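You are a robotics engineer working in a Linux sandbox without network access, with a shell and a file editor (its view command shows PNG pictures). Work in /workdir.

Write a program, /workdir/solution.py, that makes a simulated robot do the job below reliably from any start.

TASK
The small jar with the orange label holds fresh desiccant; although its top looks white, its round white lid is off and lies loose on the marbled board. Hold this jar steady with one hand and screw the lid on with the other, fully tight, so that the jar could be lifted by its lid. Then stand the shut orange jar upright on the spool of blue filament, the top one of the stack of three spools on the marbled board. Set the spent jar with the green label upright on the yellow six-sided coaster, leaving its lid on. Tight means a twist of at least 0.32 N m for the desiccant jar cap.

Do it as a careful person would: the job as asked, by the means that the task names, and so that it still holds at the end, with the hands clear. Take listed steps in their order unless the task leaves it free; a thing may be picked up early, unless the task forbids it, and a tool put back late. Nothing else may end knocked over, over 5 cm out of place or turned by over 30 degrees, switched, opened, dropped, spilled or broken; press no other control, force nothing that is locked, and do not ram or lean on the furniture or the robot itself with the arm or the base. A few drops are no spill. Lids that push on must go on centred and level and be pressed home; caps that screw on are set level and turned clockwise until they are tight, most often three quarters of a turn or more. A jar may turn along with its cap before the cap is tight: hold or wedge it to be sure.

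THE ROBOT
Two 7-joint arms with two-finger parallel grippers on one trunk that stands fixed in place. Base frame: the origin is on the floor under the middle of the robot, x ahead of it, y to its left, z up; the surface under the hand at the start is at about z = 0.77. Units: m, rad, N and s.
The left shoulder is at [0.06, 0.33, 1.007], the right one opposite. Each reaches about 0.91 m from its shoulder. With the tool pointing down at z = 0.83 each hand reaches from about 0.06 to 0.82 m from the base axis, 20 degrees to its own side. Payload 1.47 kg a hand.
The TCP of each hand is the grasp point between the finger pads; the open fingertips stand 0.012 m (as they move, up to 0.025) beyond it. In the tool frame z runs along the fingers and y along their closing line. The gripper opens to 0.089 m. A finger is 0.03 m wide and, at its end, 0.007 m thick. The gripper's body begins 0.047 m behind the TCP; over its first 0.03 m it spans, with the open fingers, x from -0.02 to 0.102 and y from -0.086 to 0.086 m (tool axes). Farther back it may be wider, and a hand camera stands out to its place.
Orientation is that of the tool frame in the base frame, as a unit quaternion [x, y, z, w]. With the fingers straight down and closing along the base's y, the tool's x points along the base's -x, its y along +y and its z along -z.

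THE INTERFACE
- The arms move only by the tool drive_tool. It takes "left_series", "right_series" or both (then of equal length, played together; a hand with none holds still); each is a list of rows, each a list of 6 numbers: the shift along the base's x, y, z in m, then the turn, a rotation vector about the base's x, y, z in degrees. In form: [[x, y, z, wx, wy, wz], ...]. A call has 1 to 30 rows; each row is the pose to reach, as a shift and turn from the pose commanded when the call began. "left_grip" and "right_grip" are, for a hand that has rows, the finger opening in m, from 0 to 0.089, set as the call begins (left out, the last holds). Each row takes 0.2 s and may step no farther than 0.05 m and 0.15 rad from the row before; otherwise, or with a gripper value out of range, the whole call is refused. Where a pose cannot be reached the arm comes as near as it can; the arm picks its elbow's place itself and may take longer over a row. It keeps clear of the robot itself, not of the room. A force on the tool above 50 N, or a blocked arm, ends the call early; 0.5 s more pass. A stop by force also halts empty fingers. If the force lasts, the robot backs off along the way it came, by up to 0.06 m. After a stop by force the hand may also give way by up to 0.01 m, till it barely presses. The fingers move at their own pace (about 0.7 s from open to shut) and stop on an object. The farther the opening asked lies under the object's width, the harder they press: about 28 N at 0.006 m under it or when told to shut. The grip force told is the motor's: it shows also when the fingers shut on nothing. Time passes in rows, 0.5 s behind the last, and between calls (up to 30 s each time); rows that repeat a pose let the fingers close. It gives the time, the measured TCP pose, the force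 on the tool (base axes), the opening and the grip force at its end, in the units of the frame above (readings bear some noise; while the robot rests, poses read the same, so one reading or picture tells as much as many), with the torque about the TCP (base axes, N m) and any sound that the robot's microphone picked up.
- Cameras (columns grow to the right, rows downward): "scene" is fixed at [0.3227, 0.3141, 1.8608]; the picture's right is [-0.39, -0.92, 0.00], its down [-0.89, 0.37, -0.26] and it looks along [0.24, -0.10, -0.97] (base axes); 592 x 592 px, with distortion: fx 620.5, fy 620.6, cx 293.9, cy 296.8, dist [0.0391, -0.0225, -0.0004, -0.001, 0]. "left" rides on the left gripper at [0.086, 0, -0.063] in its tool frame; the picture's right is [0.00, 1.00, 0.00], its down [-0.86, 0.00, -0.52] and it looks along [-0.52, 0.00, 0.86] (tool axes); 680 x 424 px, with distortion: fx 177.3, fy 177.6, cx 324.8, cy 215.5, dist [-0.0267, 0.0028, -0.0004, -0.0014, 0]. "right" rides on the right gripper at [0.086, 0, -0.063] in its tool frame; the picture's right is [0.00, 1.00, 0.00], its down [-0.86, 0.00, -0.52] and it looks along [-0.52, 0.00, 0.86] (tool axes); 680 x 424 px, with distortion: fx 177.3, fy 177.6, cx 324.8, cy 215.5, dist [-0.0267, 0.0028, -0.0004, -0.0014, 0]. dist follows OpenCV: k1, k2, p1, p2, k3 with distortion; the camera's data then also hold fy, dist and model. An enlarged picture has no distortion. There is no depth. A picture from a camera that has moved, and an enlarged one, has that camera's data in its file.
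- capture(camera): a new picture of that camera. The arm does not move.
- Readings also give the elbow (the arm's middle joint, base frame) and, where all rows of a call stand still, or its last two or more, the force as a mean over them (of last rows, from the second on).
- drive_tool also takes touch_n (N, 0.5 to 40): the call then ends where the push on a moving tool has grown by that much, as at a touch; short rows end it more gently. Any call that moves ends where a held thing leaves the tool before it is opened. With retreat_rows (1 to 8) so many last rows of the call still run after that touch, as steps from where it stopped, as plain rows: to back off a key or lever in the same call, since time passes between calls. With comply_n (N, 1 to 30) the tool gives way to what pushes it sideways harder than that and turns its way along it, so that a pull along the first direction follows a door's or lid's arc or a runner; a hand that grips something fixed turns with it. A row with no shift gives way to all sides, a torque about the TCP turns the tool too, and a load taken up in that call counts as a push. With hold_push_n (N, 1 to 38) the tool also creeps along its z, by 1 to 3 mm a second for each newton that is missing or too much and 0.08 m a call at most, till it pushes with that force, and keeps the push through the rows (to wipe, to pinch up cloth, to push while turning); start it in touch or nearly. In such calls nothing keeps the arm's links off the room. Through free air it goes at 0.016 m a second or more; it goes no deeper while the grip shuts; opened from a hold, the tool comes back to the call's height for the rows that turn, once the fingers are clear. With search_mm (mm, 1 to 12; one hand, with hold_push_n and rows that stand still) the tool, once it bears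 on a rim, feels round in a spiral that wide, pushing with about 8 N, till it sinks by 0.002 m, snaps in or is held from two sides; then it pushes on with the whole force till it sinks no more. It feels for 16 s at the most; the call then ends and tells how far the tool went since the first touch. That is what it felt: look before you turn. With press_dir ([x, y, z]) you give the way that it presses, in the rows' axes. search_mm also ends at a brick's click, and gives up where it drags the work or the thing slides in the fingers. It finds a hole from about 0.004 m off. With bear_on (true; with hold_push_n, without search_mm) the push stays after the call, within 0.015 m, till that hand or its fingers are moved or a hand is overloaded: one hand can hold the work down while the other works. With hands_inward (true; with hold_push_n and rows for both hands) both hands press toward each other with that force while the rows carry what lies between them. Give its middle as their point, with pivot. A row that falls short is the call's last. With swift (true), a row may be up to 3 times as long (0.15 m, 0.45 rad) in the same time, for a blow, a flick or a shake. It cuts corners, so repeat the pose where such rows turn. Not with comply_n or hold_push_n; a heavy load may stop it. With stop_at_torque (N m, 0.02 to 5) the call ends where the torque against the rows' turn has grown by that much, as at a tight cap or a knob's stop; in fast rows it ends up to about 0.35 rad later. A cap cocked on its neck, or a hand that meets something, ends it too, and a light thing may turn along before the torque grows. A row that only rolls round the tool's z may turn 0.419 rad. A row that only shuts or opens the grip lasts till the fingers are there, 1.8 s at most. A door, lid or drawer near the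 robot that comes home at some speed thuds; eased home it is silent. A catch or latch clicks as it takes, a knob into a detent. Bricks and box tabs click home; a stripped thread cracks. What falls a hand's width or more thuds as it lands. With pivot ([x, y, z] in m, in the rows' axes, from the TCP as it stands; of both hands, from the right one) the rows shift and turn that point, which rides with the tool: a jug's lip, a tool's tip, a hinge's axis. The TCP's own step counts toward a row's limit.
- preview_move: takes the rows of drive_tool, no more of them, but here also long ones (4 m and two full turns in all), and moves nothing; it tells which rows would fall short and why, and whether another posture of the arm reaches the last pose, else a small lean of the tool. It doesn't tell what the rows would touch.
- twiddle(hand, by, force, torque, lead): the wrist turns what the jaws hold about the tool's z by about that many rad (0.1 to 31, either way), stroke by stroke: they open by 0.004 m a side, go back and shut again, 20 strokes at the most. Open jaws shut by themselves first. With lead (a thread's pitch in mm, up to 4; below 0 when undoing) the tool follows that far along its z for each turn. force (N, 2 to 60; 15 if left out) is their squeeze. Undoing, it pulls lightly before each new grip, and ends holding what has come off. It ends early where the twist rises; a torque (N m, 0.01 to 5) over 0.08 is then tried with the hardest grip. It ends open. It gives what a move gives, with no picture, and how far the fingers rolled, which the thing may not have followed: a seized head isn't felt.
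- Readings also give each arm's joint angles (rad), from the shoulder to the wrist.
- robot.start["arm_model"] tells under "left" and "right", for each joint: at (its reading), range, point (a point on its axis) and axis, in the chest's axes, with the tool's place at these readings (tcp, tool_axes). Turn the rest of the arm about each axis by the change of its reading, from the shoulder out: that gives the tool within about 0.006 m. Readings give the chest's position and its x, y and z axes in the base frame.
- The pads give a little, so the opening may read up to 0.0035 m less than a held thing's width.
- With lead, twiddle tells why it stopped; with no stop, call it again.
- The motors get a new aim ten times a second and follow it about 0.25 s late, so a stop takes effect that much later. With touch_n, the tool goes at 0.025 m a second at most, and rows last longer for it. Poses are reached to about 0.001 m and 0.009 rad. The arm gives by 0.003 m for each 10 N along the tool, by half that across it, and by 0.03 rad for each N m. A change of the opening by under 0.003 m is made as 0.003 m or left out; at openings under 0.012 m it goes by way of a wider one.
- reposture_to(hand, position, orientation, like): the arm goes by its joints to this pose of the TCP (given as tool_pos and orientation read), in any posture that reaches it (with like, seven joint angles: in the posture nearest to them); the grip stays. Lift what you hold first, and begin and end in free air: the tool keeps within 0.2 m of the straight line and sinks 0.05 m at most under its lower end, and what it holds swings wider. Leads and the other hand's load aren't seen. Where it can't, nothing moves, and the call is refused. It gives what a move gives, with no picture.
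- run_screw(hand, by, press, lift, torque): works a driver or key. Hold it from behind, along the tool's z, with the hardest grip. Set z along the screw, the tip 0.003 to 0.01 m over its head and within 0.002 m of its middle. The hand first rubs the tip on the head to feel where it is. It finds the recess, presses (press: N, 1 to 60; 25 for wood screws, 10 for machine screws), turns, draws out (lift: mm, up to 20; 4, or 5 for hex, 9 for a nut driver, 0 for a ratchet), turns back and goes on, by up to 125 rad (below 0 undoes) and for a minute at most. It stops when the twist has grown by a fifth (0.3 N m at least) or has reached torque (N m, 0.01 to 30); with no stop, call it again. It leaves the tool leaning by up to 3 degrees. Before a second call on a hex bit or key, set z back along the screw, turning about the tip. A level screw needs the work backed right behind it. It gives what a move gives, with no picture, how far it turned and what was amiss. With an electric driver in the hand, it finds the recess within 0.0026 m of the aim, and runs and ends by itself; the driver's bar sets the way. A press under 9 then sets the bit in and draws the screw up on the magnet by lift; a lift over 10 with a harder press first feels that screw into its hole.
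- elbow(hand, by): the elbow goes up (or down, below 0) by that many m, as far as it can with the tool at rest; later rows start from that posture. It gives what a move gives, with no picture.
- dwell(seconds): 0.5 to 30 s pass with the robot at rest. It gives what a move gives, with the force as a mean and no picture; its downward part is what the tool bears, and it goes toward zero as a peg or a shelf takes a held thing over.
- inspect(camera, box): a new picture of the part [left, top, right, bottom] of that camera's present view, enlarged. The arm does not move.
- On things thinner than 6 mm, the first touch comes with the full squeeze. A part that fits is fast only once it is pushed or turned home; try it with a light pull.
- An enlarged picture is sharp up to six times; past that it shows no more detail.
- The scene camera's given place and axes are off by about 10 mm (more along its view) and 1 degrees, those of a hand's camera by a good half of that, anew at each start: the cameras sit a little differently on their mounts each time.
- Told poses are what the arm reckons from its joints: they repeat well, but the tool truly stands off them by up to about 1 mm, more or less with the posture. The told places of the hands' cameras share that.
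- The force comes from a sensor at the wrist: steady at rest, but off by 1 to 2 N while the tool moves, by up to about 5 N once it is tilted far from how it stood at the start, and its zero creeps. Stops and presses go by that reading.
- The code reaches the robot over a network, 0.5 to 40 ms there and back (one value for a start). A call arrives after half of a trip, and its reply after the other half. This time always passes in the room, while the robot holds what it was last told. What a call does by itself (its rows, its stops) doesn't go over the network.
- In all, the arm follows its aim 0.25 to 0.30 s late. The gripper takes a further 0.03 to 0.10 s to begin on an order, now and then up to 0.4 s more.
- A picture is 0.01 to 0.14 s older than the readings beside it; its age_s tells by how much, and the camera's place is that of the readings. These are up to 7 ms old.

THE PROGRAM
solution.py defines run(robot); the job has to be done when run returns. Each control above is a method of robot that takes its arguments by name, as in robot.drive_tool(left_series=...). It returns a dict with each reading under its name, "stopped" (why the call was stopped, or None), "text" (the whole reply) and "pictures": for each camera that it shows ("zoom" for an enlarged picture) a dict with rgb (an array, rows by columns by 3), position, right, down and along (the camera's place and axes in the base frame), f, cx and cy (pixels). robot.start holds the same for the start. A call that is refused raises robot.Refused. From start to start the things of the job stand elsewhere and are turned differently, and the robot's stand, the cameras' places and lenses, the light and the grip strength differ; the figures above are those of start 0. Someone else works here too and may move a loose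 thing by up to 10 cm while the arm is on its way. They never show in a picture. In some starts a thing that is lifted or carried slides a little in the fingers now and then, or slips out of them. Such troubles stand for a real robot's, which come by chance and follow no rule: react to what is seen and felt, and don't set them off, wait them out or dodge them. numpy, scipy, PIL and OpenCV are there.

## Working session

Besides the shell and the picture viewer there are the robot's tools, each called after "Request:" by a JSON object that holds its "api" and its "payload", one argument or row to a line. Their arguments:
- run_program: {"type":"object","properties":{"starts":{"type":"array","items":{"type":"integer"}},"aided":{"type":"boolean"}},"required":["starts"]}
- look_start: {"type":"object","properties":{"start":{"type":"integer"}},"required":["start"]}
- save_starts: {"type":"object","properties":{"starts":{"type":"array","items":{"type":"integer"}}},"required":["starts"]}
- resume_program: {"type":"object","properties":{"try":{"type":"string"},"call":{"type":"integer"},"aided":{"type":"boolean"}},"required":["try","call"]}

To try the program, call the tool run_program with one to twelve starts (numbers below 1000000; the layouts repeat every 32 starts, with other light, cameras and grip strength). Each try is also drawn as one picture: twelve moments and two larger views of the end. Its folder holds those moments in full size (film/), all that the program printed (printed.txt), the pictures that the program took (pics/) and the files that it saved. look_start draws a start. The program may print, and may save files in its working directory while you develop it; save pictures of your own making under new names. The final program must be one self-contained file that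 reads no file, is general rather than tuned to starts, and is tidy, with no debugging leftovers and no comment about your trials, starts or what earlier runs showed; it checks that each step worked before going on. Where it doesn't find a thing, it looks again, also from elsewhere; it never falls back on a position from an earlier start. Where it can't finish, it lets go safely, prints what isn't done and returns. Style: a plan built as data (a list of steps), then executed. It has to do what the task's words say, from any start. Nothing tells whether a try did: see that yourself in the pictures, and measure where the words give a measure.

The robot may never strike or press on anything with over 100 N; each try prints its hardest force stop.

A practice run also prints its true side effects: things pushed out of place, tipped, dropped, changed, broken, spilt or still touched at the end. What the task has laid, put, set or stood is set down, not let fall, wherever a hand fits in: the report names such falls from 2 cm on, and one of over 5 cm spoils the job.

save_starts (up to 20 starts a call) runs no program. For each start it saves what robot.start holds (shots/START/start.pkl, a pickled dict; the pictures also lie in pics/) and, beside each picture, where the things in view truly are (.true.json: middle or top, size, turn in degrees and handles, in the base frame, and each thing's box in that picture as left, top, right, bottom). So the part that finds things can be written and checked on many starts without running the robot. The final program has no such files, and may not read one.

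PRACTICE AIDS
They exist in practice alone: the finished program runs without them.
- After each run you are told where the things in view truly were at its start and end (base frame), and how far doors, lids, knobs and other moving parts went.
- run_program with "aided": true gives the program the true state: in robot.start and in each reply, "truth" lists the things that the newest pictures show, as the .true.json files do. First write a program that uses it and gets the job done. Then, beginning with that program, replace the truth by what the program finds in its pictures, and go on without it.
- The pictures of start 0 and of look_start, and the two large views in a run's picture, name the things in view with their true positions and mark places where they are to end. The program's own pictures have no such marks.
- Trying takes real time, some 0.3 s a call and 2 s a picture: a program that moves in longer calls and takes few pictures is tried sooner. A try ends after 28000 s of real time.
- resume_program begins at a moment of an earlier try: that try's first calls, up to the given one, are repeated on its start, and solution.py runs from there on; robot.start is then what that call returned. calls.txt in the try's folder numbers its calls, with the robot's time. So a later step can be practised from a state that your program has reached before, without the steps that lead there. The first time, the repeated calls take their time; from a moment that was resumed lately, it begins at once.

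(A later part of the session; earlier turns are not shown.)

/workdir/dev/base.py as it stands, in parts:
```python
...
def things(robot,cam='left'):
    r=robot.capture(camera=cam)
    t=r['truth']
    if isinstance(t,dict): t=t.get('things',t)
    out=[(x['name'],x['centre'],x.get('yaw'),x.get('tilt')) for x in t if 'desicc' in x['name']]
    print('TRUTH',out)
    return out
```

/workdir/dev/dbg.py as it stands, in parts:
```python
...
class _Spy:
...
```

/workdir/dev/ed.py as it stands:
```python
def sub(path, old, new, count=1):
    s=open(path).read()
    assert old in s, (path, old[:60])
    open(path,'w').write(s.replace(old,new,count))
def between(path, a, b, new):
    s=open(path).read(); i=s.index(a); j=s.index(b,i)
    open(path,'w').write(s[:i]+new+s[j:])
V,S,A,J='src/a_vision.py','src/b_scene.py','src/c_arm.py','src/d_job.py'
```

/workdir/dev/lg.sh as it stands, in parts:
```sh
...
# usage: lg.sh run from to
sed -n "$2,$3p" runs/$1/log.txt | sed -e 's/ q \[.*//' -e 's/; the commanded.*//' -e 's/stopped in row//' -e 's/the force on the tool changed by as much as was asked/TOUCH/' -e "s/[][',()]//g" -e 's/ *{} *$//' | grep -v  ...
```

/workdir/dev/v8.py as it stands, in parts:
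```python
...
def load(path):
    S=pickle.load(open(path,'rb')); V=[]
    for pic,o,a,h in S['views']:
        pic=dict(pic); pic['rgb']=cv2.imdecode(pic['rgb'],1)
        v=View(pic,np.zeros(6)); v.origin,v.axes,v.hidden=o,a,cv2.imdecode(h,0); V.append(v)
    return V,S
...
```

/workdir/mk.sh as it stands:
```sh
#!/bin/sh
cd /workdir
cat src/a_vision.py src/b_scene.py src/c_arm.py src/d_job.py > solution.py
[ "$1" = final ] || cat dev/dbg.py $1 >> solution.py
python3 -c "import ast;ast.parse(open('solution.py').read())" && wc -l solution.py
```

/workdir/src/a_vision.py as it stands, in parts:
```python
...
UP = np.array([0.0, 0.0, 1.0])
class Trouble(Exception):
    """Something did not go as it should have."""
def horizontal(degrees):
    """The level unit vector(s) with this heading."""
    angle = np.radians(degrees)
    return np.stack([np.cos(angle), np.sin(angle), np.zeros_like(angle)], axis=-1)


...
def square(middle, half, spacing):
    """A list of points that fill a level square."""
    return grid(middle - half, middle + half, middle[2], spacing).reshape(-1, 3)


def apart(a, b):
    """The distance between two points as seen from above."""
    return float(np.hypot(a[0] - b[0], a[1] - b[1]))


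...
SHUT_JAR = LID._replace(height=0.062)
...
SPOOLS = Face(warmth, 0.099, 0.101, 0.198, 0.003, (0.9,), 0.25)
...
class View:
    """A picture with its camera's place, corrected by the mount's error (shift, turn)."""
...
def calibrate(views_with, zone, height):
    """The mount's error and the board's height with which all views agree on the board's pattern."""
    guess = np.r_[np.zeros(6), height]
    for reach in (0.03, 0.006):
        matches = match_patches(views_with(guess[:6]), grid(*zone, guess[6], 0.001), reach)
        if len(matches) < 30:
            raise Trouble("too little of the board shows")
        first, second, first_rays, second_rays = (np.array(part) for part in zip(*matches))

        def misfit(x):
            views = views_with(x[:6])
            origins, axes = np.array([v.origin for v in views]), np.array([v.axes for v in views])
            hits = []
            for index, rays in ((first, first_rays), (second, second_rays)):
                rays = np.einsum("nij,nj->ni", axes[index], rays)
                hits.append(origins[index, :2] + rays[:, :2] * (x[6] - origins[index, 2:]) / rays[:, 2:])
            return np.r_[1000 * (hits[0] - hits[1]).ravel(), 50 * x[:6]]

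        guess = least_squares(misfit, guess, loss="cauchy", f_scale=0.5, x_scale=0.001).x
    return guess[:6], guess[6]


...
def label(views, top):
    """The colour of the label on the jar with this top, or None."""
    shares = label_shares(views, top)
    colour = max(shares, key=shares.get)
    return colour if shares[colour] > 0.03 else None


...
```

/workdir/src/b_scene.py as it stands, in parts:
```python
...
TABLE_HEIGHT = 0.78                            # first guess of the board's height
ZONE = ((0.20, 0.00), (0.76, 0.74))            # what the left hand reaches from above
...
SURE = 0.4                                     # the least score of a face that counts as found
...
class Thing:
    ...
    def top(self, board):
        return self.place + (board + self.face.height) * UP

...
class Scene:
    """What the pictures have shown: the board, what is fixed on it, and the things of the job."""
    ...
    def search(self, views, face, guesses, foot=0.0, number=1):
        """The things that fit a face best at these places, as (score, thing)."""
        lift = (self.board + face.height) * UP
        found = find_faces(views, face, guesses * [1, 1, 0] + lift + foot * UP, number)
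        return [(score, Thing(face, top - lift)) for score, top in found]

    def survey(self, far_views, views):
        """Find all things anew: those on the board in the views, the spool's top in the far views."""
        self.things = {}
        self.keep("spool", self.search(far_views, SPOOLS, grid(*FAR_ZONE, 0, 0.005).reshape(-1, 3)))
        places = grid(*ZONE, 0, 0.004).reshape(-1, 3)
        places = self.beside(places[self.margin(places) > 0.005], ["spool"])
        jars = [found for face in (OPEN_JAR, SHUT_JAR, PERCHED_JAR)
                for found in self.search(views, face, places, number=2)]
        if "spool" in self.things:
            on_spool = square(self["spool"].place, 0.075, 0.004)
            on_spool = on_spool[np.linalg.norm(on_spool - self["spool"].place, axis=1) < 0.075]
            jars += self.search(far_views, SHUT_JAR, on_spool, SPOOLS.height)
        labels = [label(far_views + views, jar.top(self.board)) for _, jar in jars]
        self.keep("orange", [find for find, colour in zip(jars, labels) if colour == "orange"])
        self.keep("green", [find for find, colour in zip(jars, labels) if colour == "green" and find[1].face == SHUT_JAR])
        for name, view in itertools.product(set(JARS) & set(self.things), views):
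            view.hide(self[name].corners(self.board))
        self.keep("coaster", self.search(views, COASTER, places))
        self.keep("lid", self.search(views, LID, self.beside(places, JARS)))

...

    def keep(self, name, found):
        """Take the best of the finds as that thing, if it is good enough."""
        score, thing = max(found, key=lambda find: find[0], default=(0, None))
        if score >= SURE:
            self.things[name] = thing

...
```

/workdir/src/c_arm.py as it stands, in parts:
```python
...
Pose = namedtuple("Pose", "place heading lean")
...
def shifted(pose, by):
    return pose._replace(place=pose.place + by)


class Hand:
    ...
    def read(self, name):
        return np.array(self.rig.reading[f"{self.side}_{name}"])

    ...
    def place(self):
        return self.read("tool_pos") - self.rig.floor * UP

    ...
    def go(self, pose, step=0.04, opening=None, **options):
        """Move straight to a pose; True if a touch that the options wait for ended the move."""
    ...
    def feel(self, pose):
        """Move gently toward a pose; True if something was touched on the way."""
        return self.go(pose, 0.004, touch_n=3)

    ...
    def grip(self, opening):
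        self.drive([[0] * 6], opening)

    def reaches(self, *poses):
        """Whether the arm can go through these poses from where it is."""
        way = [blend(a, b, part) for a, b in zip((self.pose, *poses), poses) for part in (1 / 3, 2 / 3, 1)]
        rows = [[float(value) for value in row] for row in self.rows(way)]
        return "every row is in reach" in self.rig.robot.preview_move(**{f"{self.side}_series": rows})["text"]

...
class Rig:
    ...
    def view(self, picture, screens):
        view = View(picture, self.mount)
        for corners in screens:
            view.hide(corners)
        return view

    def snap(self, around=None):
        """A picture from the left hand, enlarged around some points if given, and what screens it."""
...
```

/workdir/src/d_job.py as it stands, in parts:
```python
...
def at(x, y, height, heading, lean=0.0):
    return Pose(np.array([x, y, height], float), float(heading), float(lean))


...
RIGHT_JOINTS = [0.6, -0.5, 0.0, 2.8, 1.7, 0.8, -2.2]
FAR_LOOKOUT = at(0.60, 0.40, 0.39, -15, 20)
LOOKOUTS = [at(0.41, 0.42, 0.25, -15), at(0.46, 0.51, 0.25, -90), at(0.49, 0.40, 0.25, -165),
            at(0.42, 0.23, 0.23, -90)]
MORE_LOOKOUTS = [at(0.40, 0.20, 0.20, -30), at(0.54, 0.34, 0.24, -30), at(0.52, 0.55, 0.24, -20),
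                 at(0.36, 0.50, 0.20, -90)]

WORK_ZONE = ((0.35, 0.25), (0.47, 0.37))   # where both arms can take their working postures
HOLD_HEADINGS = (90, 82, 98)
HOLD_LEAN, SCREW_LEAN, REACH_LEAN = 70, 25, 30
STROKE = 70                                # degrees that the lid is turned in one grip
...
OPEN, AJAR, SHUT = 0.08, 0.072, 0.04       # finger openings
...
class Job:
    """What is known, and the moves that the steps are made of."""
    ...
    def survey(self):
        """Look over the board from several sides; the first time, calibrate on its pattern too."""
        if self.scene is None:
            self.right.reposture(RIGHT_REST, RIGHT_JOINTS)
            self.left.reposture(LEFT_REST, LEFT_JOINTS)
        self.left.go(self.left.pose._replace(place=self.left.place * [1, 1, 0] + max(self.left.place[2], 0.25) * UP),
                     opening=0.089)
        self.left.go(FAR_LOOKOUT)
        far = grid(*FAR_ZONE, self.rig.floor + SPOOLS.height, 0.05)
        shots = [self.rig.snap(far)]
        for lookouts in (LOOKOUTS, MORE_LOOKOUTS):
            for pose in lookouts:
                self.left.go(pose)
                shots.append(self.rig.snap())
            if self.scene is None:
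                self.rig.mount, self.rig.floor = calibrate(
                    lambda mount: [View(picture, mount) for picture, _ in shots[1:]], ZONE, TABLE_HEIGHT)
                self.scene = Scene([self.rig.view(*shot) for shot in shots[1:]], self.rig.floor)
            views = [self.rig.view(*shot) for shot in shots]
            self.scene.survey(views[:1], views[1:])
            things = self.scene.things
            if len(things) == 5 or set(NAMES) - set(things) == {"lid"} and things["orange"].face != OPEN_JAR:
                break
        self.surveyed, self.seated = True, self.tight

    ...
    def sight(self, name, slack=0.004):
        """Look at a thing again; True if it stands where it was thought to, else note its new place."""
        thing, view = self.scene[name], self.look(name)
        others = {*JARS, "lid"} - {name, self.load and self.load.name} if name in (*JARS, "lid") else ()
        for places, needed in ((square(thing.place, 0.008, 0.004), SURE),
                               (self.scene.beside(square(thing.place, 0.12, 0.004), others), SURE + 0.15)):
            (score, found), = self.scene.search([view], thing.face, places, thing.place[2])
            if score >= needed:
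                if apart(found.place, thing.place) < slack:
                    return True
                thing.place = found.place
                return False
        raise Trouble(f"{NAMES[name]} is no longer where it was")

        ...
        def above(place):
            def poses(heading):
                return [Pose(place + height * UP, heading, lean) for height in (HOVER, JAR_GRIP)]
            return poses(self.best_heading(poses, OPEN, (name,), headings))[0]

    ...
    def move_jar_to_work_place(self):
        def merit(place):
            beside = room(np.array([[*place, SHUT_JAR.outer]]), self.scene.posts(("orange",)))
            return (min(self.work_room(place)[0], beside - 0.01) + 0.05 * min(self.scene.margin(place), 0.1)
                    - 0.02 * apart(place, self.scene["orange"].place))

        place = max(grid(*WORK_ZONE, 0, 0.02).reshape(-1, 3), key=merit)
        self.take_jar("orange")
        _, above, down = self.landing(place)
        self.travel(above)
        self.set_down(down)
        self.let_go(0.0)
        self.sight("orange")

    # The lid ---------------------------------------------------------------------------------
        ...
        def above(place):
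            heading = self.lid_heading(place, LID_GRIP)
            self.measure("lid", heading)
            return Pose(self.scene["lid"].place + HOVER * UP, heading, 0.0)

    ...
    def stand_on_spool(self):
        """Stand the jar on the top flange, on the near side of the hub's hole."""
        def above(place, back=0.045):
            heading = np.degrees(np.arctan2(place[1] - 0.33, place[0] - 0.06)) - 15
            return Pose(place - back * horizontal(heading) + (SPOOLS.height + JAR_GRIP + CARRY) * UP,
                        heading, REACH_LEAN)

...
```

```bash
cd /workdir; python3 - <<'EOF'
exec(open('dev/ed.py').read())
between(J,'FAR_LOOKOUT =','MORE_LOOKOUTS','''LOOKOUTS = [at(0.41, 0.42, 0.26, -15, 20), at(0.46, 0.49, 0.25, -90), at(0.48, 0.40, 0.25, -170),
            at(0.70, 0.40, 0.37, -180, -28), at(0.43, 0.30, 0.23, -90, 20), at(0.44, 0.24, 0.24, -40)]
SPOOL_LOOKOUT = 3                          # the one of them from which the spool is seen from above
''')
between(J,'        self.left.go(FAR_LOOKOUT)','            things = self.scene.things','''        shots = []
        for lookouts in (LOOKOUTS, MORE_LOOKOUTS):
            for pose in lookouts:
                self.left.go(pose)
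                shots.append(self.rig.snap())
            if self.scene is None:
                self.rig.mount, self.rig.floor = calibrate(
                    lambda mount: [View(picture, mount) for picture, _ in shots], ZONE, TABLE_HEIGHT)
                self.scene = Scene([self.rig.view(*shot) for shot in shots], self.rig.floor)
            views = [self.rig.view(*shot) for shot in shots]
            self.scene.survey([views.pop(SPOOL_LOOKOUT)], views)
''')
between(J,'MORE_LOOKOUTS =','WORK_ZONE','''MORE_LOOKOUTS = [at(0.54, 0.34, 0.24, -30), at(0.52, 0.55, 0.24, -20), at(0.36, 0.50, 0.22, -90)]

''')
sub(V,'''    return guess[:6], guess[6]''','''    if abs(guess[:3]).max() > 0.025:
        raise Trouble("the views of the board do not agree")
    return guess[:6], guess[6]''')
between(S,'        if "spool" in self.things:\n            on_spool','        for name, view in','''        labels = [label(views, jar.top(self.board)) for _, jar in jars]
        self.keep("orange", [find for find, colour in zip(jars, labels) if colour == "orange"])
        self.keep("green", [find for find, colour in zip(jars, labels) if colour == "green" and find[1].face == SHUT_JAR])
        if "spool" in self.things:
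            on_spool = square(self["spool"].place, 0.075, 0.004)
            on_spool = on_spool[np.linalg.norm(on_spool - self["spool"].place, axis=1) < 0.075]
            self.keep("orange", self.search(far_views, SHUT_JAR, on_spool, SPOOLS.height), 0.7)
''')
sub(S,'def keep(self, name, found):','def keep(self, name, found, needed=SURE):')
sub(S,'if score >= SURE:','if score >= needed:')
EOF
cat > dev/x1.py <<'EOF'


def run(robot):
    spy=_Spy(robot); job=Job(spy); L=job.left
    if robot.start['t']<1:
        job.survey()
        sp=job.scene['spool'].place
        L.go(at(0.55,0.42,0.30,-15,30))
        for lean in (30,35,40,45):
            out=[]
            for back in (0.045,0.03,0.015,0):
                h=np.degrees(np.arctan2(sp[1]-0.33,sp[0]-0.06))-15
                P=[Pose(sp-back*horizontal(h)+(SPOOLS.height+z)*UP,h,lean) for z in (0.075,0.035,0.105)]
                out.append(L.reaches(*P))
            print(lean,out)
        print(job.rig.floor,{n:t.place.round(4).tolist() for n,t in job.scene.things.items()})
        return
    job.rig.reading=spy.dwell(seconds=0.5); job.rig.floor=0.786
    sp=np.array([0.815,0.382,0]); h=-11.0
    def jar():
        t=spy.capture(camera='left')['truth']; t=t.get('things') if isinstance(t,dict) else t
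        return [(x['centre'],x.get('tilt')) for x in t if x['name']=='desiccant jar' and x['centre'][2]>0.9][0]
    for d,tilt in [(0.03,0),(0.02,0),(0.01,0),(0.0,0),(0.003,0),(0.028,12),(0.028,-12),(0.02,12),(0.02,-12),(0.0,12),(0.0,-12)]:
        down=Pose(sp-d*horizontal(h)+(0.198+0.035)*UP,h,30.0+tilt)
        L.go(shifted(down,0.018*UP)); L.feel(shifted(down,-0.012*UP)); z=L.place[2]-0.198; a=jar()
        L.grip(0.075); job.rig.reading=spy.dwell(seconds=1.0); c,t=jar()
        print(d,tilt,'touch z %.4f'%z,a,'->',c,t,'d %.4f'%apart(c,sp),flush=True)
        L.go(Pose(np.array([c[0],c[1],0.233]),h,30.0),0.01); L.grip(SHUT); L.go(shifted(L.pose,0.018*UP),0.01)
EOF
./mk.sh dev/x1.py; python3 - <<'EOF'
import json,glob
for s in range(32):
    J=json.load(open(glob.glob(f'shots/{s}/**/*scene*.true.json',recursive=True)[0])); J=J['things'] if isinstance(J,dict) else J
    print(s,[x['centre'][:2] for x in J if x['name']=='filament spool'],end='; ')
EOF
```

```text
1148 solution.py
0 [[0.815, 0.382]]; 1 [[0.815, 0.382]]; 2 [[0.815, 0.382]]; 3 [[0.815, 0.382]]; 4 [[0.815, 0.382]]; 5 [[0.815, 0.382]]; 6 [[0.815, 0.382]]; 7 [[0.765, 0.432]]; 8 [[0.815, 0.382]]; 9 [[0.865, 0.382]]; 10 [[0.815, 0.382]]; 11 [[0.815, 0.382]]; 12 [[0.815, 0.382]]; 13 [[0.815, 0.382]]; 14 [[0.865, 0.382]]; 15 [[0.865, 0.382]]; 16 [[0.815, 0.382]]; 17 [[0.815, 0.382]]; 18 [[0.765, 0.432]]; 19 [[0.865, 0.382]]; 20 [[0.815, 0.382]]; 21 [[0.865, 0.432]]; 22 [[0.865, 0.382]]; 23 [[0.815, 0.432]]; 24 [[0.865, 0.382]]; 25 [[0.815, 0.382]]; 26 [[0.815, 0.382]]; 27 [[0.765, 0.432]]; 28 [[0.815, 0.432]]; 29 [[0.815, 0.382]]; 30 [[0.765, 0.432], [0.699, 0.235]]; 31 [[0.815, 0.382]]; 
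```

Request:
{"api": "run_program", "payload": {
  "starts": [21,30],
  "aided": true
}}

```text
start 21: the program ran to its end; ended at 31 s after 32 calls; force stops 0; side effects: none; picture: runs/013_start21/film.png
truly, at the start (base frame, m): desiccant jar middle [0.4, 0.34, 0.815], turned 174.0 degrees; filament spool middle [0.865, 0.432, 0.951], turned -10.0 degrees; desiccant jar middle [0.55, 0.47, 0.815], turned -90.0 degrees; hexagon coaster middle [0.601, 0.348, 0.789], turned 110.0 degrees; first filament printer home button middle [0.544, -0.055, 0.821], slid to -0.0 (shut 0.0, open 0.003); first filament printer heat button middle [0.544, -0.081, 0.821], slid to -0.0 (shut 0.0, open 0.003); memory stick middle [0.573, 0.08, 0.812], turned 90.0 degrees; first filament printer feed button middle [0.544, -0.106, 0.821], slid to -0.0 (shut 0.0, open 0.003); desiccant jar cap middle [0.44, 0.25, 0.792], turned -90.0 degrees; first filament printer print button middle [0.544, -0.132, 0.821], slid to -0.0 (shut 0.0, open 0.003); first filament printer head middle [0.696, 0.12, 0.945], slid to 0.0 (shut 0.0, open 0.235); first filament printer stop button middle [0.544, -0.157, 0.821], slid to -0.0 (shut 0.0, open 0.003)
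truly, at the end (base frame, m): desiccant jar middle [0.4, 0.34, 0.815], turned 174.0 degrees; filament spool middle [0.865, 0.432, 0.951], turned -10.0 degrees; desiccant jar middle [0.55, 0.47, 0.815], turned -90.0 degrees; hexagon coaster middle [0.601, 0.348, 0.789], turned 110.0 degrees; desiccant jar cap middle [0.55, 0.47, 0.842], turned -90.0 degrees; first filament printer home button middle [0.544, -0.055, 0.821], slid to -0.0 (shut 0.0, open 0.003); first filament printer heat button middle [0.544, -0.081, 0.821], slid to -0.0 (shut 0.0, open 0.003); first filament printer feed button middle [0.544, -0.106, 0.821], slid to -0.0 (shut 0.0, open 0.003); first filament printer print button middle [0.544, -0.132, 0.821], slid to -0.0 (shut 0.0, open 0.003); first filament printer stop button middle [0.544, -0.157, 0.821], slid to -0.0 (shut 0.0, open 0.003); first filament printer wiring loom middle [0.728, 0.272, 0.857]; first filament printer file button middle [0.57, -0.16, 0.836], slid to -0.0 (shut 0.0, open 0.003); memory stick middle [0.573, 0.08, 0.812], turned 90.0 degrees; desiccant jar cap middle [0.44, 0.25, 0.792], turned -90.0 degrees; first filament printer head middle [0.696, 0.12, 0.945], slid to 0.0 (shut 0.0, open 0.235); filament spool middle [0.865, 0.427, 0.885], turned -50.0 degrees
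truly, parts that move: first filament printer home button slides from 0 (shut) to 3 (open) mm: -0 at the start, -0 to -0 on the way, -0 at the end; first filament printer heat button slides from 0 (shut) to 3 (open) mm: -0 at the start, -0 to -0 on the way, -0 at the end; first filament printer feed button slides from 0 (shut) to 3 (open) mm: -0 at the start, -0 to -0 on the way, -0 at the end; first filament printer print button slides from 0 (shut) to 3 (open) mm: -0 at the start, -0 to -0 on the way, -0 at the end; first filament printer head slides from 0 (shut) to 235 (open) mm: 0 at the start, 0 to 0 on the way, 0 at the end; first filament printer stop button slides from 0 (shut) to 3 (open) mm: -0 at the start, -0 to -0 on the way, -0 at the end; first filament printer file button slides from 0 (shut) to 3 (open) mm: -0 at the start, -0 to -0 on the way, -0 at the end; first filament printer second levelling wheel turns from -90 (shut) to 90 (open) degrees: 0 at the start, 0 to 0 on the way, 0 at the end
30 [True, False, False, False]
35 [True, True, True, False]
40 [True, True, True, True]
45 [True, True, True, True]
0.7862921026003208 {'spool': [0.8673, 0.4325, 0.0], 'orange': [0.4018, 0.3407, 0.0], 'green': [0.5511, 0.471, -0.0], 'coaster': [0.6018, 0.35, 0.0], 'lid': [0.4412, 0.2506, 0.0]}

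start 30: the program ran to its end; ended at 31 s after 32 calls; force stops 0; side effects: none; picture: runs/013_start30/film.png
truly, at the start (base frame, m): desiccant jar middle [0.355, 0.431, 0.815], turned -146.0 degrees; filament spool middle [0.765, 0.432, 0.951], turned -10.0 degrees; desiccant jar middle [0.45, 0.47, 0.815], turned -90.0 degrees; hexagon coaster middle [0.519, 0.353, 0.789], turned -2.0 degrees; first filament printer head middle [0.596, 0.12, 0.945], slid to 0.0 (shut 0.0, open 0.235); first filament printer feed tube middle [0.647, 0.025, 0.977]; first filament printer home button middle [0.444, -0.055, 0.821], slid to -0.0 (shut 0.0, open 0.003); memory stick middle [0.473, 0.08, 0.812], turned 90.0 degrees; first filament printer heat button middle [0.444, -0.081, 0.821], slid to -0.0 (shut 0.0, open 0.003); first filament printer gantry middle [0.657, 0.079, 0.962], slid to -0.0004 (shut -0.012, open 0.2); filament spool middle [0.699, 0.235, 1.379], turned -90.0 degrees; first filament printer extruder lever middle [0.681, 0.115, 1.011], turned to 0.0 degrees (shut 0.0, open 40.0); first filament printer feed button middle [0.444, -0.106, 0.821], slid to -0.0 (shut 0.0, open 0.003); first filament printer first levelling wheel middle [0.57, 0.085, 0.853], turned to 0.0 degrees (shut -90.0, open 90.0); first filament printer print button middle [0.444, -0.132, 0.821], slid to -0.0 (shut 0.0, open 0.003); first filament printer middle [0.63, 0.038, 1.098], turned -90.0 degrees
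truly, at the end (base frame, m): desiccant jar middle [0.355, 0.431, 0.815], turned -146.0 degrees; filament spool middle [0.765, 0.432, 0.951], turned -10.0 degrees; desiccant jar middle [0.45, 0.47, 0.815], turned -90.0 degrees; hexagon coaster middle [0.519, 0.353, 0.789], turned -2.0 degrees; first filament printer home button middle [0.444, -0.055, 0.821], slid to -0.0 (shut 0.0, open 0.003); first filament printer heat button middle [0.444, -0.081, 0.821], slid to -0.0 (shut 0.0, open 0.003); first filament printer feed button middle [0.444, -0.106, 0.821], slid to -0.0 (shut 0.0, open 0.003); first filament printer print button middle [0.444, -0.132, 0.821], slid to -0.0 (shut 0.0, open 0.003); first filament printer stop button middle [0.444, -0.157, 0.821], slid to -0.0 (shut 0.0, open 0.003); first filament printer file button middle [0.47, -0.16, 0.836], slid to -0.0 (shut 0.0, open 0.003); memory stick middle [0.473, 0.08, 0.812], turned 90.0 degrees; desiccant jar cap middle [0.45, 0.47, 0.842], turned -90.0 degrees; first filament printer wiring loom middle [0.628, 0.272, 0.857]; first filament printer second levelling wheel middle [0.57, -0.091, 0.853], turned to 0.0 degrees (shut -90.0, open 90.0); filament spool middle [0.765, 0.427, 0.885], turned -50.0 degrees; first filament printer first levelling wheel middle [0.57, 0.085, 0.853], turned to 0.0 degrees (shut -90.0, open 90.0)
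truly, parts that move: first filament printer head slides from 0 (shut) to 235 (open) mm: 0 at the start, 0 to 0 on the way, 0 at the end; first filament printer home button slides from 0 (shut) to 3 (open) mm: -0 at the start, -0 to -0 on the way, -0 at the end; first filament printer heat button slides from 0 (shut) to 3 (open) mm: -0 at the start, -0 to -0 on the way, -0 at the end; first filament printer gantry slides from -12 (shut) to 200 (open) mm: -0.4 at the start, -0.4 to -0.4 on the way, -0.4 at the end; first filament printer extruder lever turns from 0 (shut) to 40 (open) degrees: 0 at the start, 0 to 0 on the way, 0 at the end; first filament printer feed button slides from 0 (shut) to 3 (open) mm: -0 at the start, -0 to -0 on the way, -0 at the end; first filament printer first levelling wheel turns from -90 (shut) to 90 (open) degrees: 0 at the start, 0 to 0 on the way, 0 at the end; first filament printer print button slides from 0 (shut) to 3 (open) mm: -0 at the start, -0 to -0 on the way, -0 at the end
30 [True, True, True, True]
35 [True, True, True, True]
40 [True, True, True, True]
45 [True, True, True, True]
0.787015511242809 {'spool': [0.7652, 0.4306, 0.0], 'orange': [0.3556, 0.4305, 0.0], 'green': [0.4499, 0.4693, 0.0], 'coaster': [0.5182, 0.3532, -0.0], 'lid': [0.3398, 0.2491, 0.0]}
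```

Request:
{"api": "resume_program", "payload": {
  "try": "012_start12",
  "call": 109,
  "aided": true
}}

```text
start 12: the program ran to its end; ended at 252 s after 100 calls; force stops 0; side effects: gel tipped; gel is still touched; gel/cap is still touched; picture: runs/014_start12/film.png
truly, at the start (base frame, m): desiccant jar middle [0.404, 0.397, 0.815], turned 39.0 degrees; filament spool middle [0.815, 0.382, 0.951], turned -10.0 degrees; desiccant jar middle [0.5, 0.42, 0.815], turned -90.0 degrees; hexagon coaster middle [0.391, 0.536, 0.789], turned -97.0 degrees; desiccant jar cap middle [0.5, 0.42, 0.842], turned -90.0 degrees; first filament printer head middle [0.646, 0.07, 0.945], slid to 0.0 (shut 0.0, open 0.235); desktop computer power button middle [0.26, 0.776, 0.891], slid to -0.0 (shut 0.0, open 0.003); memory stick middle [0.523, 0.03, 0.812], turned 90.0 degrees; first filament printer home button middle [0.494, -0.105, 0.821], slid to -0.0 (shut 0.0, open 0.003); first filament printer feed tube middle [0.697, -0.025, 0.977]
truly, at the end (base frame, m): desiccant jar middle [0.806, 0.38, 1.025], turned 118.0 degrees; filament spool middle [0.815, 0.381, 0.951], turned -10.0 degrees; desiccant jar middle [0.5, 0.42, 0.815], turned -90.0 degrees; hexagon coaster middle [0.391, 0.536, 0.789], turned -97.0 degrees; desiccant jar cap middle [0.789, 0.381, 1.045], turned 90.0 degrees; filament spool middle [0.815, 0.377, 0.885], turned -50.0 degrees; filament spool middle [0.815, 0.372, 0.819], turned -90.0 degrees; first filament printer home button middle [0.494, -0.105, 0.821], slid to -0.0 (shut 0.0, open 0.003); first filament printer wiring loom middle [0.678, 0.222, 0.857]; first filament printer heat button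 middle [0.494, -0.131, 0.821], slid to -0.0 (shut 0.0, open 0.003); first filament printer feed button middle [0.494, -0.156, 0.821], slid to -0.0 (shut 0.0, open 0.003); memory stick middle [0.523, 0.03, 0.812], turned 90.0 degrees; first filament printer print button middle [0.494, -0.182, 0.821], slid to -0.0 (shut 0.0, open 0.003); first filament printer stop button middle [0.494, -0.207, 0.821], slid to -0.0 (shut 0.0, open 0.003); first filament printer file button middle [0.52, -0.21, 0.836], slid to -0.0 (shut 0.0, open 0.003); first filament printer extruder lever middle [0.731, 0.065, 1.011], turned to 0.0 degrees (shut 0.0, open 40.0)
truly, parts that move: first filament printer head slides from 0 (shut) to 235 (open) mm: 0 at the start, 0 to 0 on the way, 0 at the end; desktop computer power button slides from 0 (shut) to 3 (open) mm: -0 at the start, -0 to -0 on the way, -0 at the end; first filament printer home button slides from 0 (shut) to 3 (open) mm: -0 at the start, -0 to -0 on the way, -0 at the end; first filament printer heat button slides from 0 (shut) to 3 (open) mm: -0 at the start, -0 to -0 on the way, -0 at the end; first filament printer feed button slides from 0 (shut) to 3 (open) mm: -0 at the start, -0 to -0 on the way, -0 at the end; first filament printer print button slides from 0 (shut) to 3 (open) mm: -0 at the start, -0 to -0 on the way, -0 at the end; first filament printer stop button slides from 0 (shut) to 3 (open) mm: -0 at the start, -0 to -0 on the way, -0 at the end; first filament printer file button slides from 0 (shut) to 3 (open) mm: -0 at the start, -0 to -0 on the way, -0 at the end
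0.03 0 touch z 0.0349 ([0.785, 0.389, 1.013], 0) -> [0.785, 0.389, 1.013] 0 d 0.0308
0.02 0 touch z 0.0351 ([0.795, 0.385, 1.013], 0) -> [0.795, 0.385, 1.013] 0 d 0.0202
0.01 0 touch z 0.0350 ([0.807, 0.383, 1.013], 0) -> [0.807, 0.383, 1.013] 0 d 0.0081
0.0 0 touch z 0.0353 ([0.815, 0.382, 1.013], 0) -> [0.815, 0.382, 1.013] 0 d 0.0000
0.003 0 touch z 0.0354 ([0.812, 0.382, 1.013], 0) -> [0.812, 0.382, 1.013] 0 d 0.0030
0.028 12 touch z 0.0402 ([0.788, 0.387, 1.019], 12) -> [0.789, 0.387, 1.013] 0 d 0.0265
0.028 -12 touch z 0.0375 ([0.787, 0.387, 1.016], 12) -> [0.781, 0.389, 1.013] 0 d 0.0347
0.02 12 touch z 0.0401 ([0.797, 0.386, 1.019], 12) -> [0.799, 0.385, 1.013] 0 d 0.0163
0.02 -12 touch z 0.0365 ([0.794, 0.386, 1.015], 12) -> [0.786, 0.388, 1.013] 0 d 0.0296
0.0 12 touch z 0.0361 ([0.817, 0.382, 1.014], 12) -> [0.808, 0.379, 1.01] 30 d 0.0076
0.0 -12 touch z 0.0396 ([0.811, 0.382, 1.014], 25) -> [0.808, 0.379, 1.01] 31 d 0.0076
```

```bash
cd /workdir; python3 - <<'EOF'
exec(open('dev/ed.py').read())
sub(J,'HOLD_LEAN, SCREW_LEAN, REACH_LEAN = 70, 25, 30','HOLD_LEAN, SCREW_LEAN, REACH_LEAN = 70, 25, 35')
sub(J,'def above(place, back=0.045):','def above(place, back=0.027):')
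sub(J,'at(0.70, 0.40, 0.37, -180, -28)','at(0.70, 0.43, 0.37, -180, -28)')
sub(J,'''        self.sight("orange")
        self.left.go(shifted(before''','''        self.sight("orange", 0.01)
        self.left.go(shifted(before''')
EOF
./mk.sh; grep -h 'search\|label' runs/013_start21/log.txt runs/013_start30/log.txt | sed -e "s/[][',()]//g"; grep -h '#' runs/013_start21/log.txt | head -14 | sed -e "s/[][',()]//g" | grep -v cap | cut -c1-150
```

```text
1120 solution.py
  search h0.198 0.88 0.867 0.432 0.0
  search h0.059 0.77 0.402 0.341 0.0 0.57 0.55 0.47 0.0
  search h0.062 0.95 0.551 0.471 -0.0 0.49 0.399 0.343 0.0
  search h0.071 0.67 0.547 0.47 0.0 0.32 0.397 0.344 -0.0
  label 0.402 0.341 0.845 {orange: 0.24 green: 0.0}
  label 0.55  0.47  0.845 {orange: 0.0 green: 0.37}
  label 0.551 0.471 0.848 {orange: 0.0 green: 0.38}
  label 0.399 0.343 0.848 {orange: 0.24 green: 0.0}
  label 0.547 0.47  0.857 {orange: 0.0 green: 0.35}
  label 0.397 0.344 0.857 {orange: 0.28 green: 0.0}
  search h0.062 0.38 0.925 0.483 0.198
  search h0.007 0.93 0.602 0.35 0.0
  search h0.012 0.88 0.441 0.251 0.0
  search h0.198 0.98 0.765 0.431 0.0
  search h0.059 0.82 0.356 0.43 0.0 0.61 0.447 0.47 0.0
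  search h0.062 0.95 0.45 0.469 0.0 0.5 0.357 0.43 0.0
  search h0.071 0.63 0.447 0.469 0.0 0.5 0.495 -0.003 0.0
  label 0.356 0.43  0.846 {orange: 0.47 green: 0.0}
  label 0.447 0.47  0.846 {orange: 0.0 green: 0.45}
  label 0.45  0.469 0.849 {orange: 0.0 green: 0.56}
  label 0.357 0.43  0.849 {orange: 0.47 green: 0.0}
  label 0.447 0.469 0.858 {orange: 0.0 green: 0.38}
  label  0.495 -0.003  0.858 {orange: 0.0 green: 0.0}
  search h0.062 0.25 0.793 0.444 0.198
  search h0.007 0.98 0.518 0.353 -0.0
  search h0.012 0.86 0.34 0.249 0.0
  #1 t2.5 r 0.3203 -0.0307 0.9991 w 0.0889 F 0.1 -0.1 -0.5 Tz 0.0 0.02 {hand: right}   q 0.6 -0.5 -0.1 2.8 1.5 1.0 -2.2
  #2 t3.9 l 0.4203 0.4196 1.1595 w 0.0889 F -0.1 0.1 -0.3 Tz 0.0 0.03 {hand: left}   q -0.6 -0.3 0.3 1.8 0.1 1.7 2.5
  #3 t4.9 l 0.4199 0.4198 1.16 w 0.0889 F -0.2 0.1 0.2 Tz 0.0 0.06 {left_grip: 0.089}   q -0.6 -0.3 0.3 1.8 0.1 1.7 2.5
  #4 t6.4 l 0.4101 0.4204 1.0405 w 0.0889 F 0.5 0.6 -0.2 Tz -0.03 0.08 {}   q -0.5 -0.6 0.1 2.5 0.3 1.0 2.3
  #6 t9.6 l 0.4603 0.4896 1.0289 w 0.0889 F 0.0 0.0 -0.1 Tz 0.0 -0.01 {}   q -0.4 -0.2 0.0 2.0 0.0 1.3 1.2
  #8 t12.8 l 0.4792 0.4001 1.0303 w 0.0889 F 0.0 0.4 -0.2 Tz 0.01 0.01 {}   q -0.2 -0.2 0.0 2.1 0.0 1.3 0.0
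  #10 t15.0 l 0.7008 0.3998 1.1504 w 0.0889 F 0.6 1.4 -0.4 Tz -0.09 0.04 {}   q -0.2 0.2 0.0 1.4 0.1 1.0 -0.1
  #12 t18.8 l 0.4298 0.3007 1.0096 w 0.0889 F -0.3 0.1 0.3 Tz 0.02 0.01 {}   q -0.1 -0.3 -0.0 2.3 0.4 1.3 1.3
  #14 t21.2 l 0.4396 0.2394 1.02 w 0.0889 F -0.3 0.5 -0.2 Tz 0.0 0.02 {}   q -0.2 -0.3 0.4 2.2 0.1 1.2 2.6
```

Request:
{"api": "run_program", "payload": {
  "starts": [16,17,18,19,20,21,22,23,24,25,27,30],
  "aided": true
}}

```text
start 16: the program ran to its end; ended at 260 s after 181 calls; force stops 0; side effects: none; picture: runs/015_start16/film.png
truly, at the start (base frame, m): desiccant jar middle [0.447, 0.331, 0.815], turned 151.0 degrees; filament spool middle [0.815, 0.382, 0.951], turned -10.0 degrees; desiccant jar middle [0.5, 0.42, 0.815], turned -90.0 degrees; hexagon coaster middle [0.466, 0.554, 0.789], turned -173.0 degrees; first filament printer head middle [0.646, 0.07, 0.945], slid to 0.0 (shut 0.0, open 0.235); memory stick middle [0.523, 0.03, 0.812], turned 90.0 degrees; desiccant jar cap middle [0.39, 0.2, 0.792], turned -90.0 degrees; first filament printer home button middle [0.494, -0.105, 0.821], slid to -0.0 (shut 0.0, open 0.003); first filament printer heat button middle [0.494, -0.131, 0.821], slid to -0.0 (shut 0.0, open 0.003); first filament printer feed tube middle [0.697, -0.025, 0.977]; first filament printer feed button middle [0.494, -0.156, 0.821], slid to -0.0 (shut 0.0, open 0.003); first filament printer first levelling wheel middle [0.62, 0.035, 0.853], turned to 0.0 degrees (shut -90.0, open 90.0); first filament printer gantry middle [0.707, 0.029, 0.962], slid to -0.0004 (shut -0.012, open 0.2); first filament printer extruder lever middle [0.731, 0.065, 1.011], turned to 0.0 degrees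 (shut 0.0, open 40.0)
truly, at the end (base frame, m): desiccant jar middle [0.782, 0.388, 1.013], turned -75.0 degrees; filament spool middle [0.815, 0.382, 0.951], turned -10.0 degrees; desiccant jar middle [0.461, 0.576, 0.822], turned -97.0 degrees; hexagon coaster middle [0.461, 0.577, 0.789], turned -177.0 degrees; first filament printer home button middle [0.494, -0.105, 0.821], slid to -0.0 (shut 0.0, open 0.003); first filament printer heat button middle [0.494, -0.131, 0.821], slid to -0.0 (shut 0.0, open 0.003); first filament printer feed button middle [0.494, -0.156, 0.821], slid to -0.0 (shut 0.0, open 0.003); memory stick middle [0.523, 0.03, 0.812], turned 90.0 degrees; first filament printer print button middle [0.494, -0.182, 0.821], slid to -0.0 (shut 0.0, open 0.003); first filament printer stop button middle [0.494, -0.207, 0.821], slid to -0.0 (shut 0.0, open 0.003); first filament printer file button middle [0.52, -0.21, 0.836], slid to -0.0 (shut 0.0, open 0.003); first filament printer first levelling wheel middle [0.62, 0.035, 0.853], turned to 0.0 degrees (shut -90.0, open 90.0); first filament printer head middle [0.646, 0.07, 0.945], slid to 0.0 (shut 0.0, open 0.235); desiccant jar cap middle [0.461, 0.576, 0.849], turned -97.0 degrees; first filament printer second levelling wheel middle [0.62, -0.141, 0.853], turned to 0.0 degrees (shut -90.0, open 90.0); first filament printer feed tube middle [0.697, -0.025, 0.977]
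truly, parts that move: first filament printer head slides from 0 (shut) to 235 (open) mm: 0 at the start, 0 to 0 on the way, 0 at the end; first filament printer home button slides from 0 (shut) to 3 (open) mm: -0 at the start, -0 to -0 on the way, -0 at the end; first filament printer heat button slides from 0 (shut) to 3 (open) mm: -0 at the start, -0 to -0 on the way, -0 at the end; first filament printer feed button slides from 0 (shut) to 3 (open) mm: -0 at the start, -0 to -0 on the way, -0 at the end; first filament printer first levelling wheel turns from -90 (shut) to 90 (open) degrees: 0 at the start, 0 to 0 on the way, 0 at the end; first filament printer gantry slides from -12 (shut) to 200 (open) mm: -0.4 at the start, -0.4 to -0.4 on the way, -0.4 at the end; first filament printer extruder lever turns from 0 (shut) to 40 (open) degrees: 0 at the start, 0 to 0 on the way, 0 at the end; first filament printer print button slides from 0 (shut) to 3 (open) mm: -0 at the start, -0 to -0 on the way, -0 at the end
the lid is tight after 265 degrees, at 0.56 N m
set the green jar on the coaster: the coaster does not stay in one place
all done
calls 181 real 2053

start 17: the program ran to its end; ended at 269 s after 185 calls; force stops 0; side effects: none; picture: runs/015_start17/film.png
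truly, at the start (base frame, m): desiccant jar middle [0.373, 0.365, 0.815], turned 18.0 degrees; filament spool middle [0.815, 0.382, 0.951], turned -10.0 degrees; desiccant jar middle [0.5, 0.42, 0.815], turned -90.0 degrees; hexagon coaster middle [0.396, 0.551, 0.789], turned -60.0 degrees; desiccant jar cap middle [0.5, 0.42, 0.842], turned -90.0 degrees; first filament printer head middle [0.646, 0.07, 0.945], slid to 0.0 (shut 0.0, open 0.235); memory stick middle [0.523, 0.03, 0.812], turned 90.0 degrees; first filament printer home button middle [0.494, -0.105, 0.821], slid to -0.0 (shut 0.0, open 0.003); desiccant jar cap middle [0.39, 0.2, 0.792], turned -90.0 degrees; first filament printer feed tube middle [0.697, -0.025, 0.977]; first filament printer heat button middle [0.494, -0.131, 0.821], slid to -0.0 (shut 0.0, open 0.003)
truly, at the end (base frame, m): desiccant jar middle [0.373, 0.366, 0.815], turned 18.0 degrees; filament spool middle [0.815, 0.382, 0.951], turned -10.0 degrees; desiccant jar middle [0.395, 0.551, 0.822], turned -90.0 degrees; hexagon coaster middle [0.396, 0.551, 0.789], turned -60.0 degrees; first filament printer feed button middle [0.494, -0.156, 0.821], slid to -0.0 (shut 0.0, open 0.003); memory stick middle [0.523, 0.03, 0.812], turned 90.0 degrees; first filament printer print button middle [0.494, -0.182, 0.821], slid to -0.0 (shut 0.0, open 0.003); first filament printer stop button middle [0.494, -0.207, 0.821], slid to -0.0 (shut 0.0, open 0.003); desiccant jar cap middle [0.373, 0.366, 0.845], turned -90.0 degrees; desiccant jar cap middle [0.395, 0.551, 0.849], turned -90.0 degrees; first filament printer first levelling wheel middle [0.62, 0.035, 0.853], turned to 0.0 degrees (shut -90.0, open 90.0); first filament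 printer head middle [0.646, 0.07, 0.945], slid to 0.0 (shut 0.0, open 0.235); first filament printer second levelling wheel middle [0.62, -0.141, 0.853], turned to 0.0 degrees (shut -90.0, open 90.0); first filament printer feed tube middle [0.697, -0.025, 0.977]; first filament printer middle [0.68, -0.012, 1.098], turned -90.0 degrees; first filament printer gantry middle [0.707, 0.029, 0.962], slid to -0.0004 (shut -0.012, open 0.2)
truly, parts that move: first filament printer head slides from 0 (shut) to 235 (open) mm: 0 at the start, 0 to 0 on the way, 0 at the end; first filament printer home button slides from 0 (shut) to 3 (open) mm: -0 at the start, -0 to -0 on the way, -0 at the end; first filament printer heat button slides from 0 (shut) to 3 (open) mm: -0 at the start, -0 to -0 on the way, -0 at the end; first filament printer feed button slides from 0 (shut) to 3 (open) mm: -0 at the start, -0 to -0 on the way, -0 at the end; first filament printer print button slides from 0 (shut) to 3 (open) mm: -0 at the start, -0 to -0 on the way, -0 at the end; first filament printer stop button slides from 0 (shut) to 3 (open) mm: -0 at the start, -0 to -0 on the way, -0 at the end; first filament printer file button slides from 0 (shut) to 3 (open) mm: -0 at the start, -0 to -0 on the way, -0 at the end; first filament printer first levelling wheel turns from -90 (shut) to 90 (open) degrees: 0 at the start, 0 to 0 on the way, 0 at the end
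hold the orange jar and screw its lid tight: the orange jar has been moved
hold the orange jar and screw its lid tight: the orange jar has been moved
hold the orange jar and screw its lid tight: the orange jar is no longer where it was
not done: set the lid on the orange jar; hold the orange jar and screw its lid tight; stand the orange jar on the blue spool; clear the hands and check the result
calls 185 real 1925

start 18: the program ran to its end; ended at 215 s after 146 calls; force stops 0; side effects: none; picture: runs/015_start18/film.png
truly, at the start (base frame, m): desiccant jar middle [0.344, 0.365, 0.815], turned -145.0 degrees; filament spool middle [0.765, 0.432, 0.951], turned -10.0 degrees; desiccant jar middle [0.45, 0.47, 0.815], turned -90.0 degrees; hexagon coaster middle [0.421, 0.564, 0.789], turned 179.0 degrees; first filament printer head middle [0.596, 0.12, 0.945], slid to 0.0 (shut 0.0, open 0.235); first filament printer feed tube middle [0.647, 0.025, 0.977]; first filament printer home button middle [0.444, -0.055, 0.821], slid to -0.0 (shut 0.0, open 0.003); memory stick middle [0.473, 0.08, 0.812], turned 90.0 degrees; first filament printer heat button middle [0.444, -0.081, 0.821], slid to -0.0 (shut 0.0, open 0.003); first filament printer gantry middle [0.657, 0.079, 0.962], slid to -0.0004 (shut -0.012, open 0.2); first filament printer extruder lever middle [0.681, 0.115, 1.011], turned to 0.0 degrees (shut 0.0, open 40.0); first filament printer feed button middle [0.444, -0.106, 0.821], slid to -0.0 (shut 0.0, open 0.003); first filament printer first levelling wheel middle [0.57, 0.085, 0.853], turned to 0.0 degrees (shut -90.0, open 90.0); desiccant jar cap middle [0.45, 0.47, 0.842], turned -90.0 degrees; first filament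 printer print button middle [0.444, -0.132, 0.821], slid to -0.0 (shut 0.0, open 0.003); first filament printer middle [0.63, 0.038, 1.098], turned -90.0 degrees
truly, at the end (base frame, m): desiccant jar middle [0.737, 0.435, 1.013], turned -61.0 degrees; filament spool middle [0.765, 0.432, 0.951], turned -10.0 degrees; desiccant jar middle [0.421, 0.563, 0.822], turned -91.0 degrees; hexagon coaster middle [0.421, 0.564, 0.789], turned 179.0 degrees; first filament printer home button middle [0.444, -0.055, 0.821], slid to -0.0 (shut 0.0, open 0.003); first filament printer heat button middle [0.444, -0.081, 0.821], slid to -0.0 (shut 0.0, open 0.003); first filament printer feed button middle [0.444, -0.106, 0.821], slid to -0.0 (shut 0.0, open 0.003); first filament printer print button middle [0.444, -0.132, 0.821], slid to -0.0 (shut 0.0, open 0.003); first filament printer stop button middle [0.444, -0.157, 0.821], slid to -0.0 (shut 0.0, open 0.003); first filament printer file button middle [0.47, -0.16, 0.836], slid to -0.0 (shut 0.0, open 0.003); memory stick middle [0.473, 0.08, 0.812], turned 90.0 degrees; first filament printer second levelling wheel middle [0.57, -0.091, 0.853], turned to 0.0 degrees (shut -90.0, open 90.0); first filament printer power switch middle [0.555, -0.148, 0.838], turned to -9.0 degrees (shut -9.0, open 9.0); first filament printer first levelling wheel middle [0.57, 0.085, 0.853], turned to 0.0 degrees (shut -90.0, open 90.0); first filament printer head middle [0.596, 0.12, 0.945], slid to 0.0 (shut 0.0, open 0.235); first filament printer feed tube middle [0.647, 0.025, 0.977]
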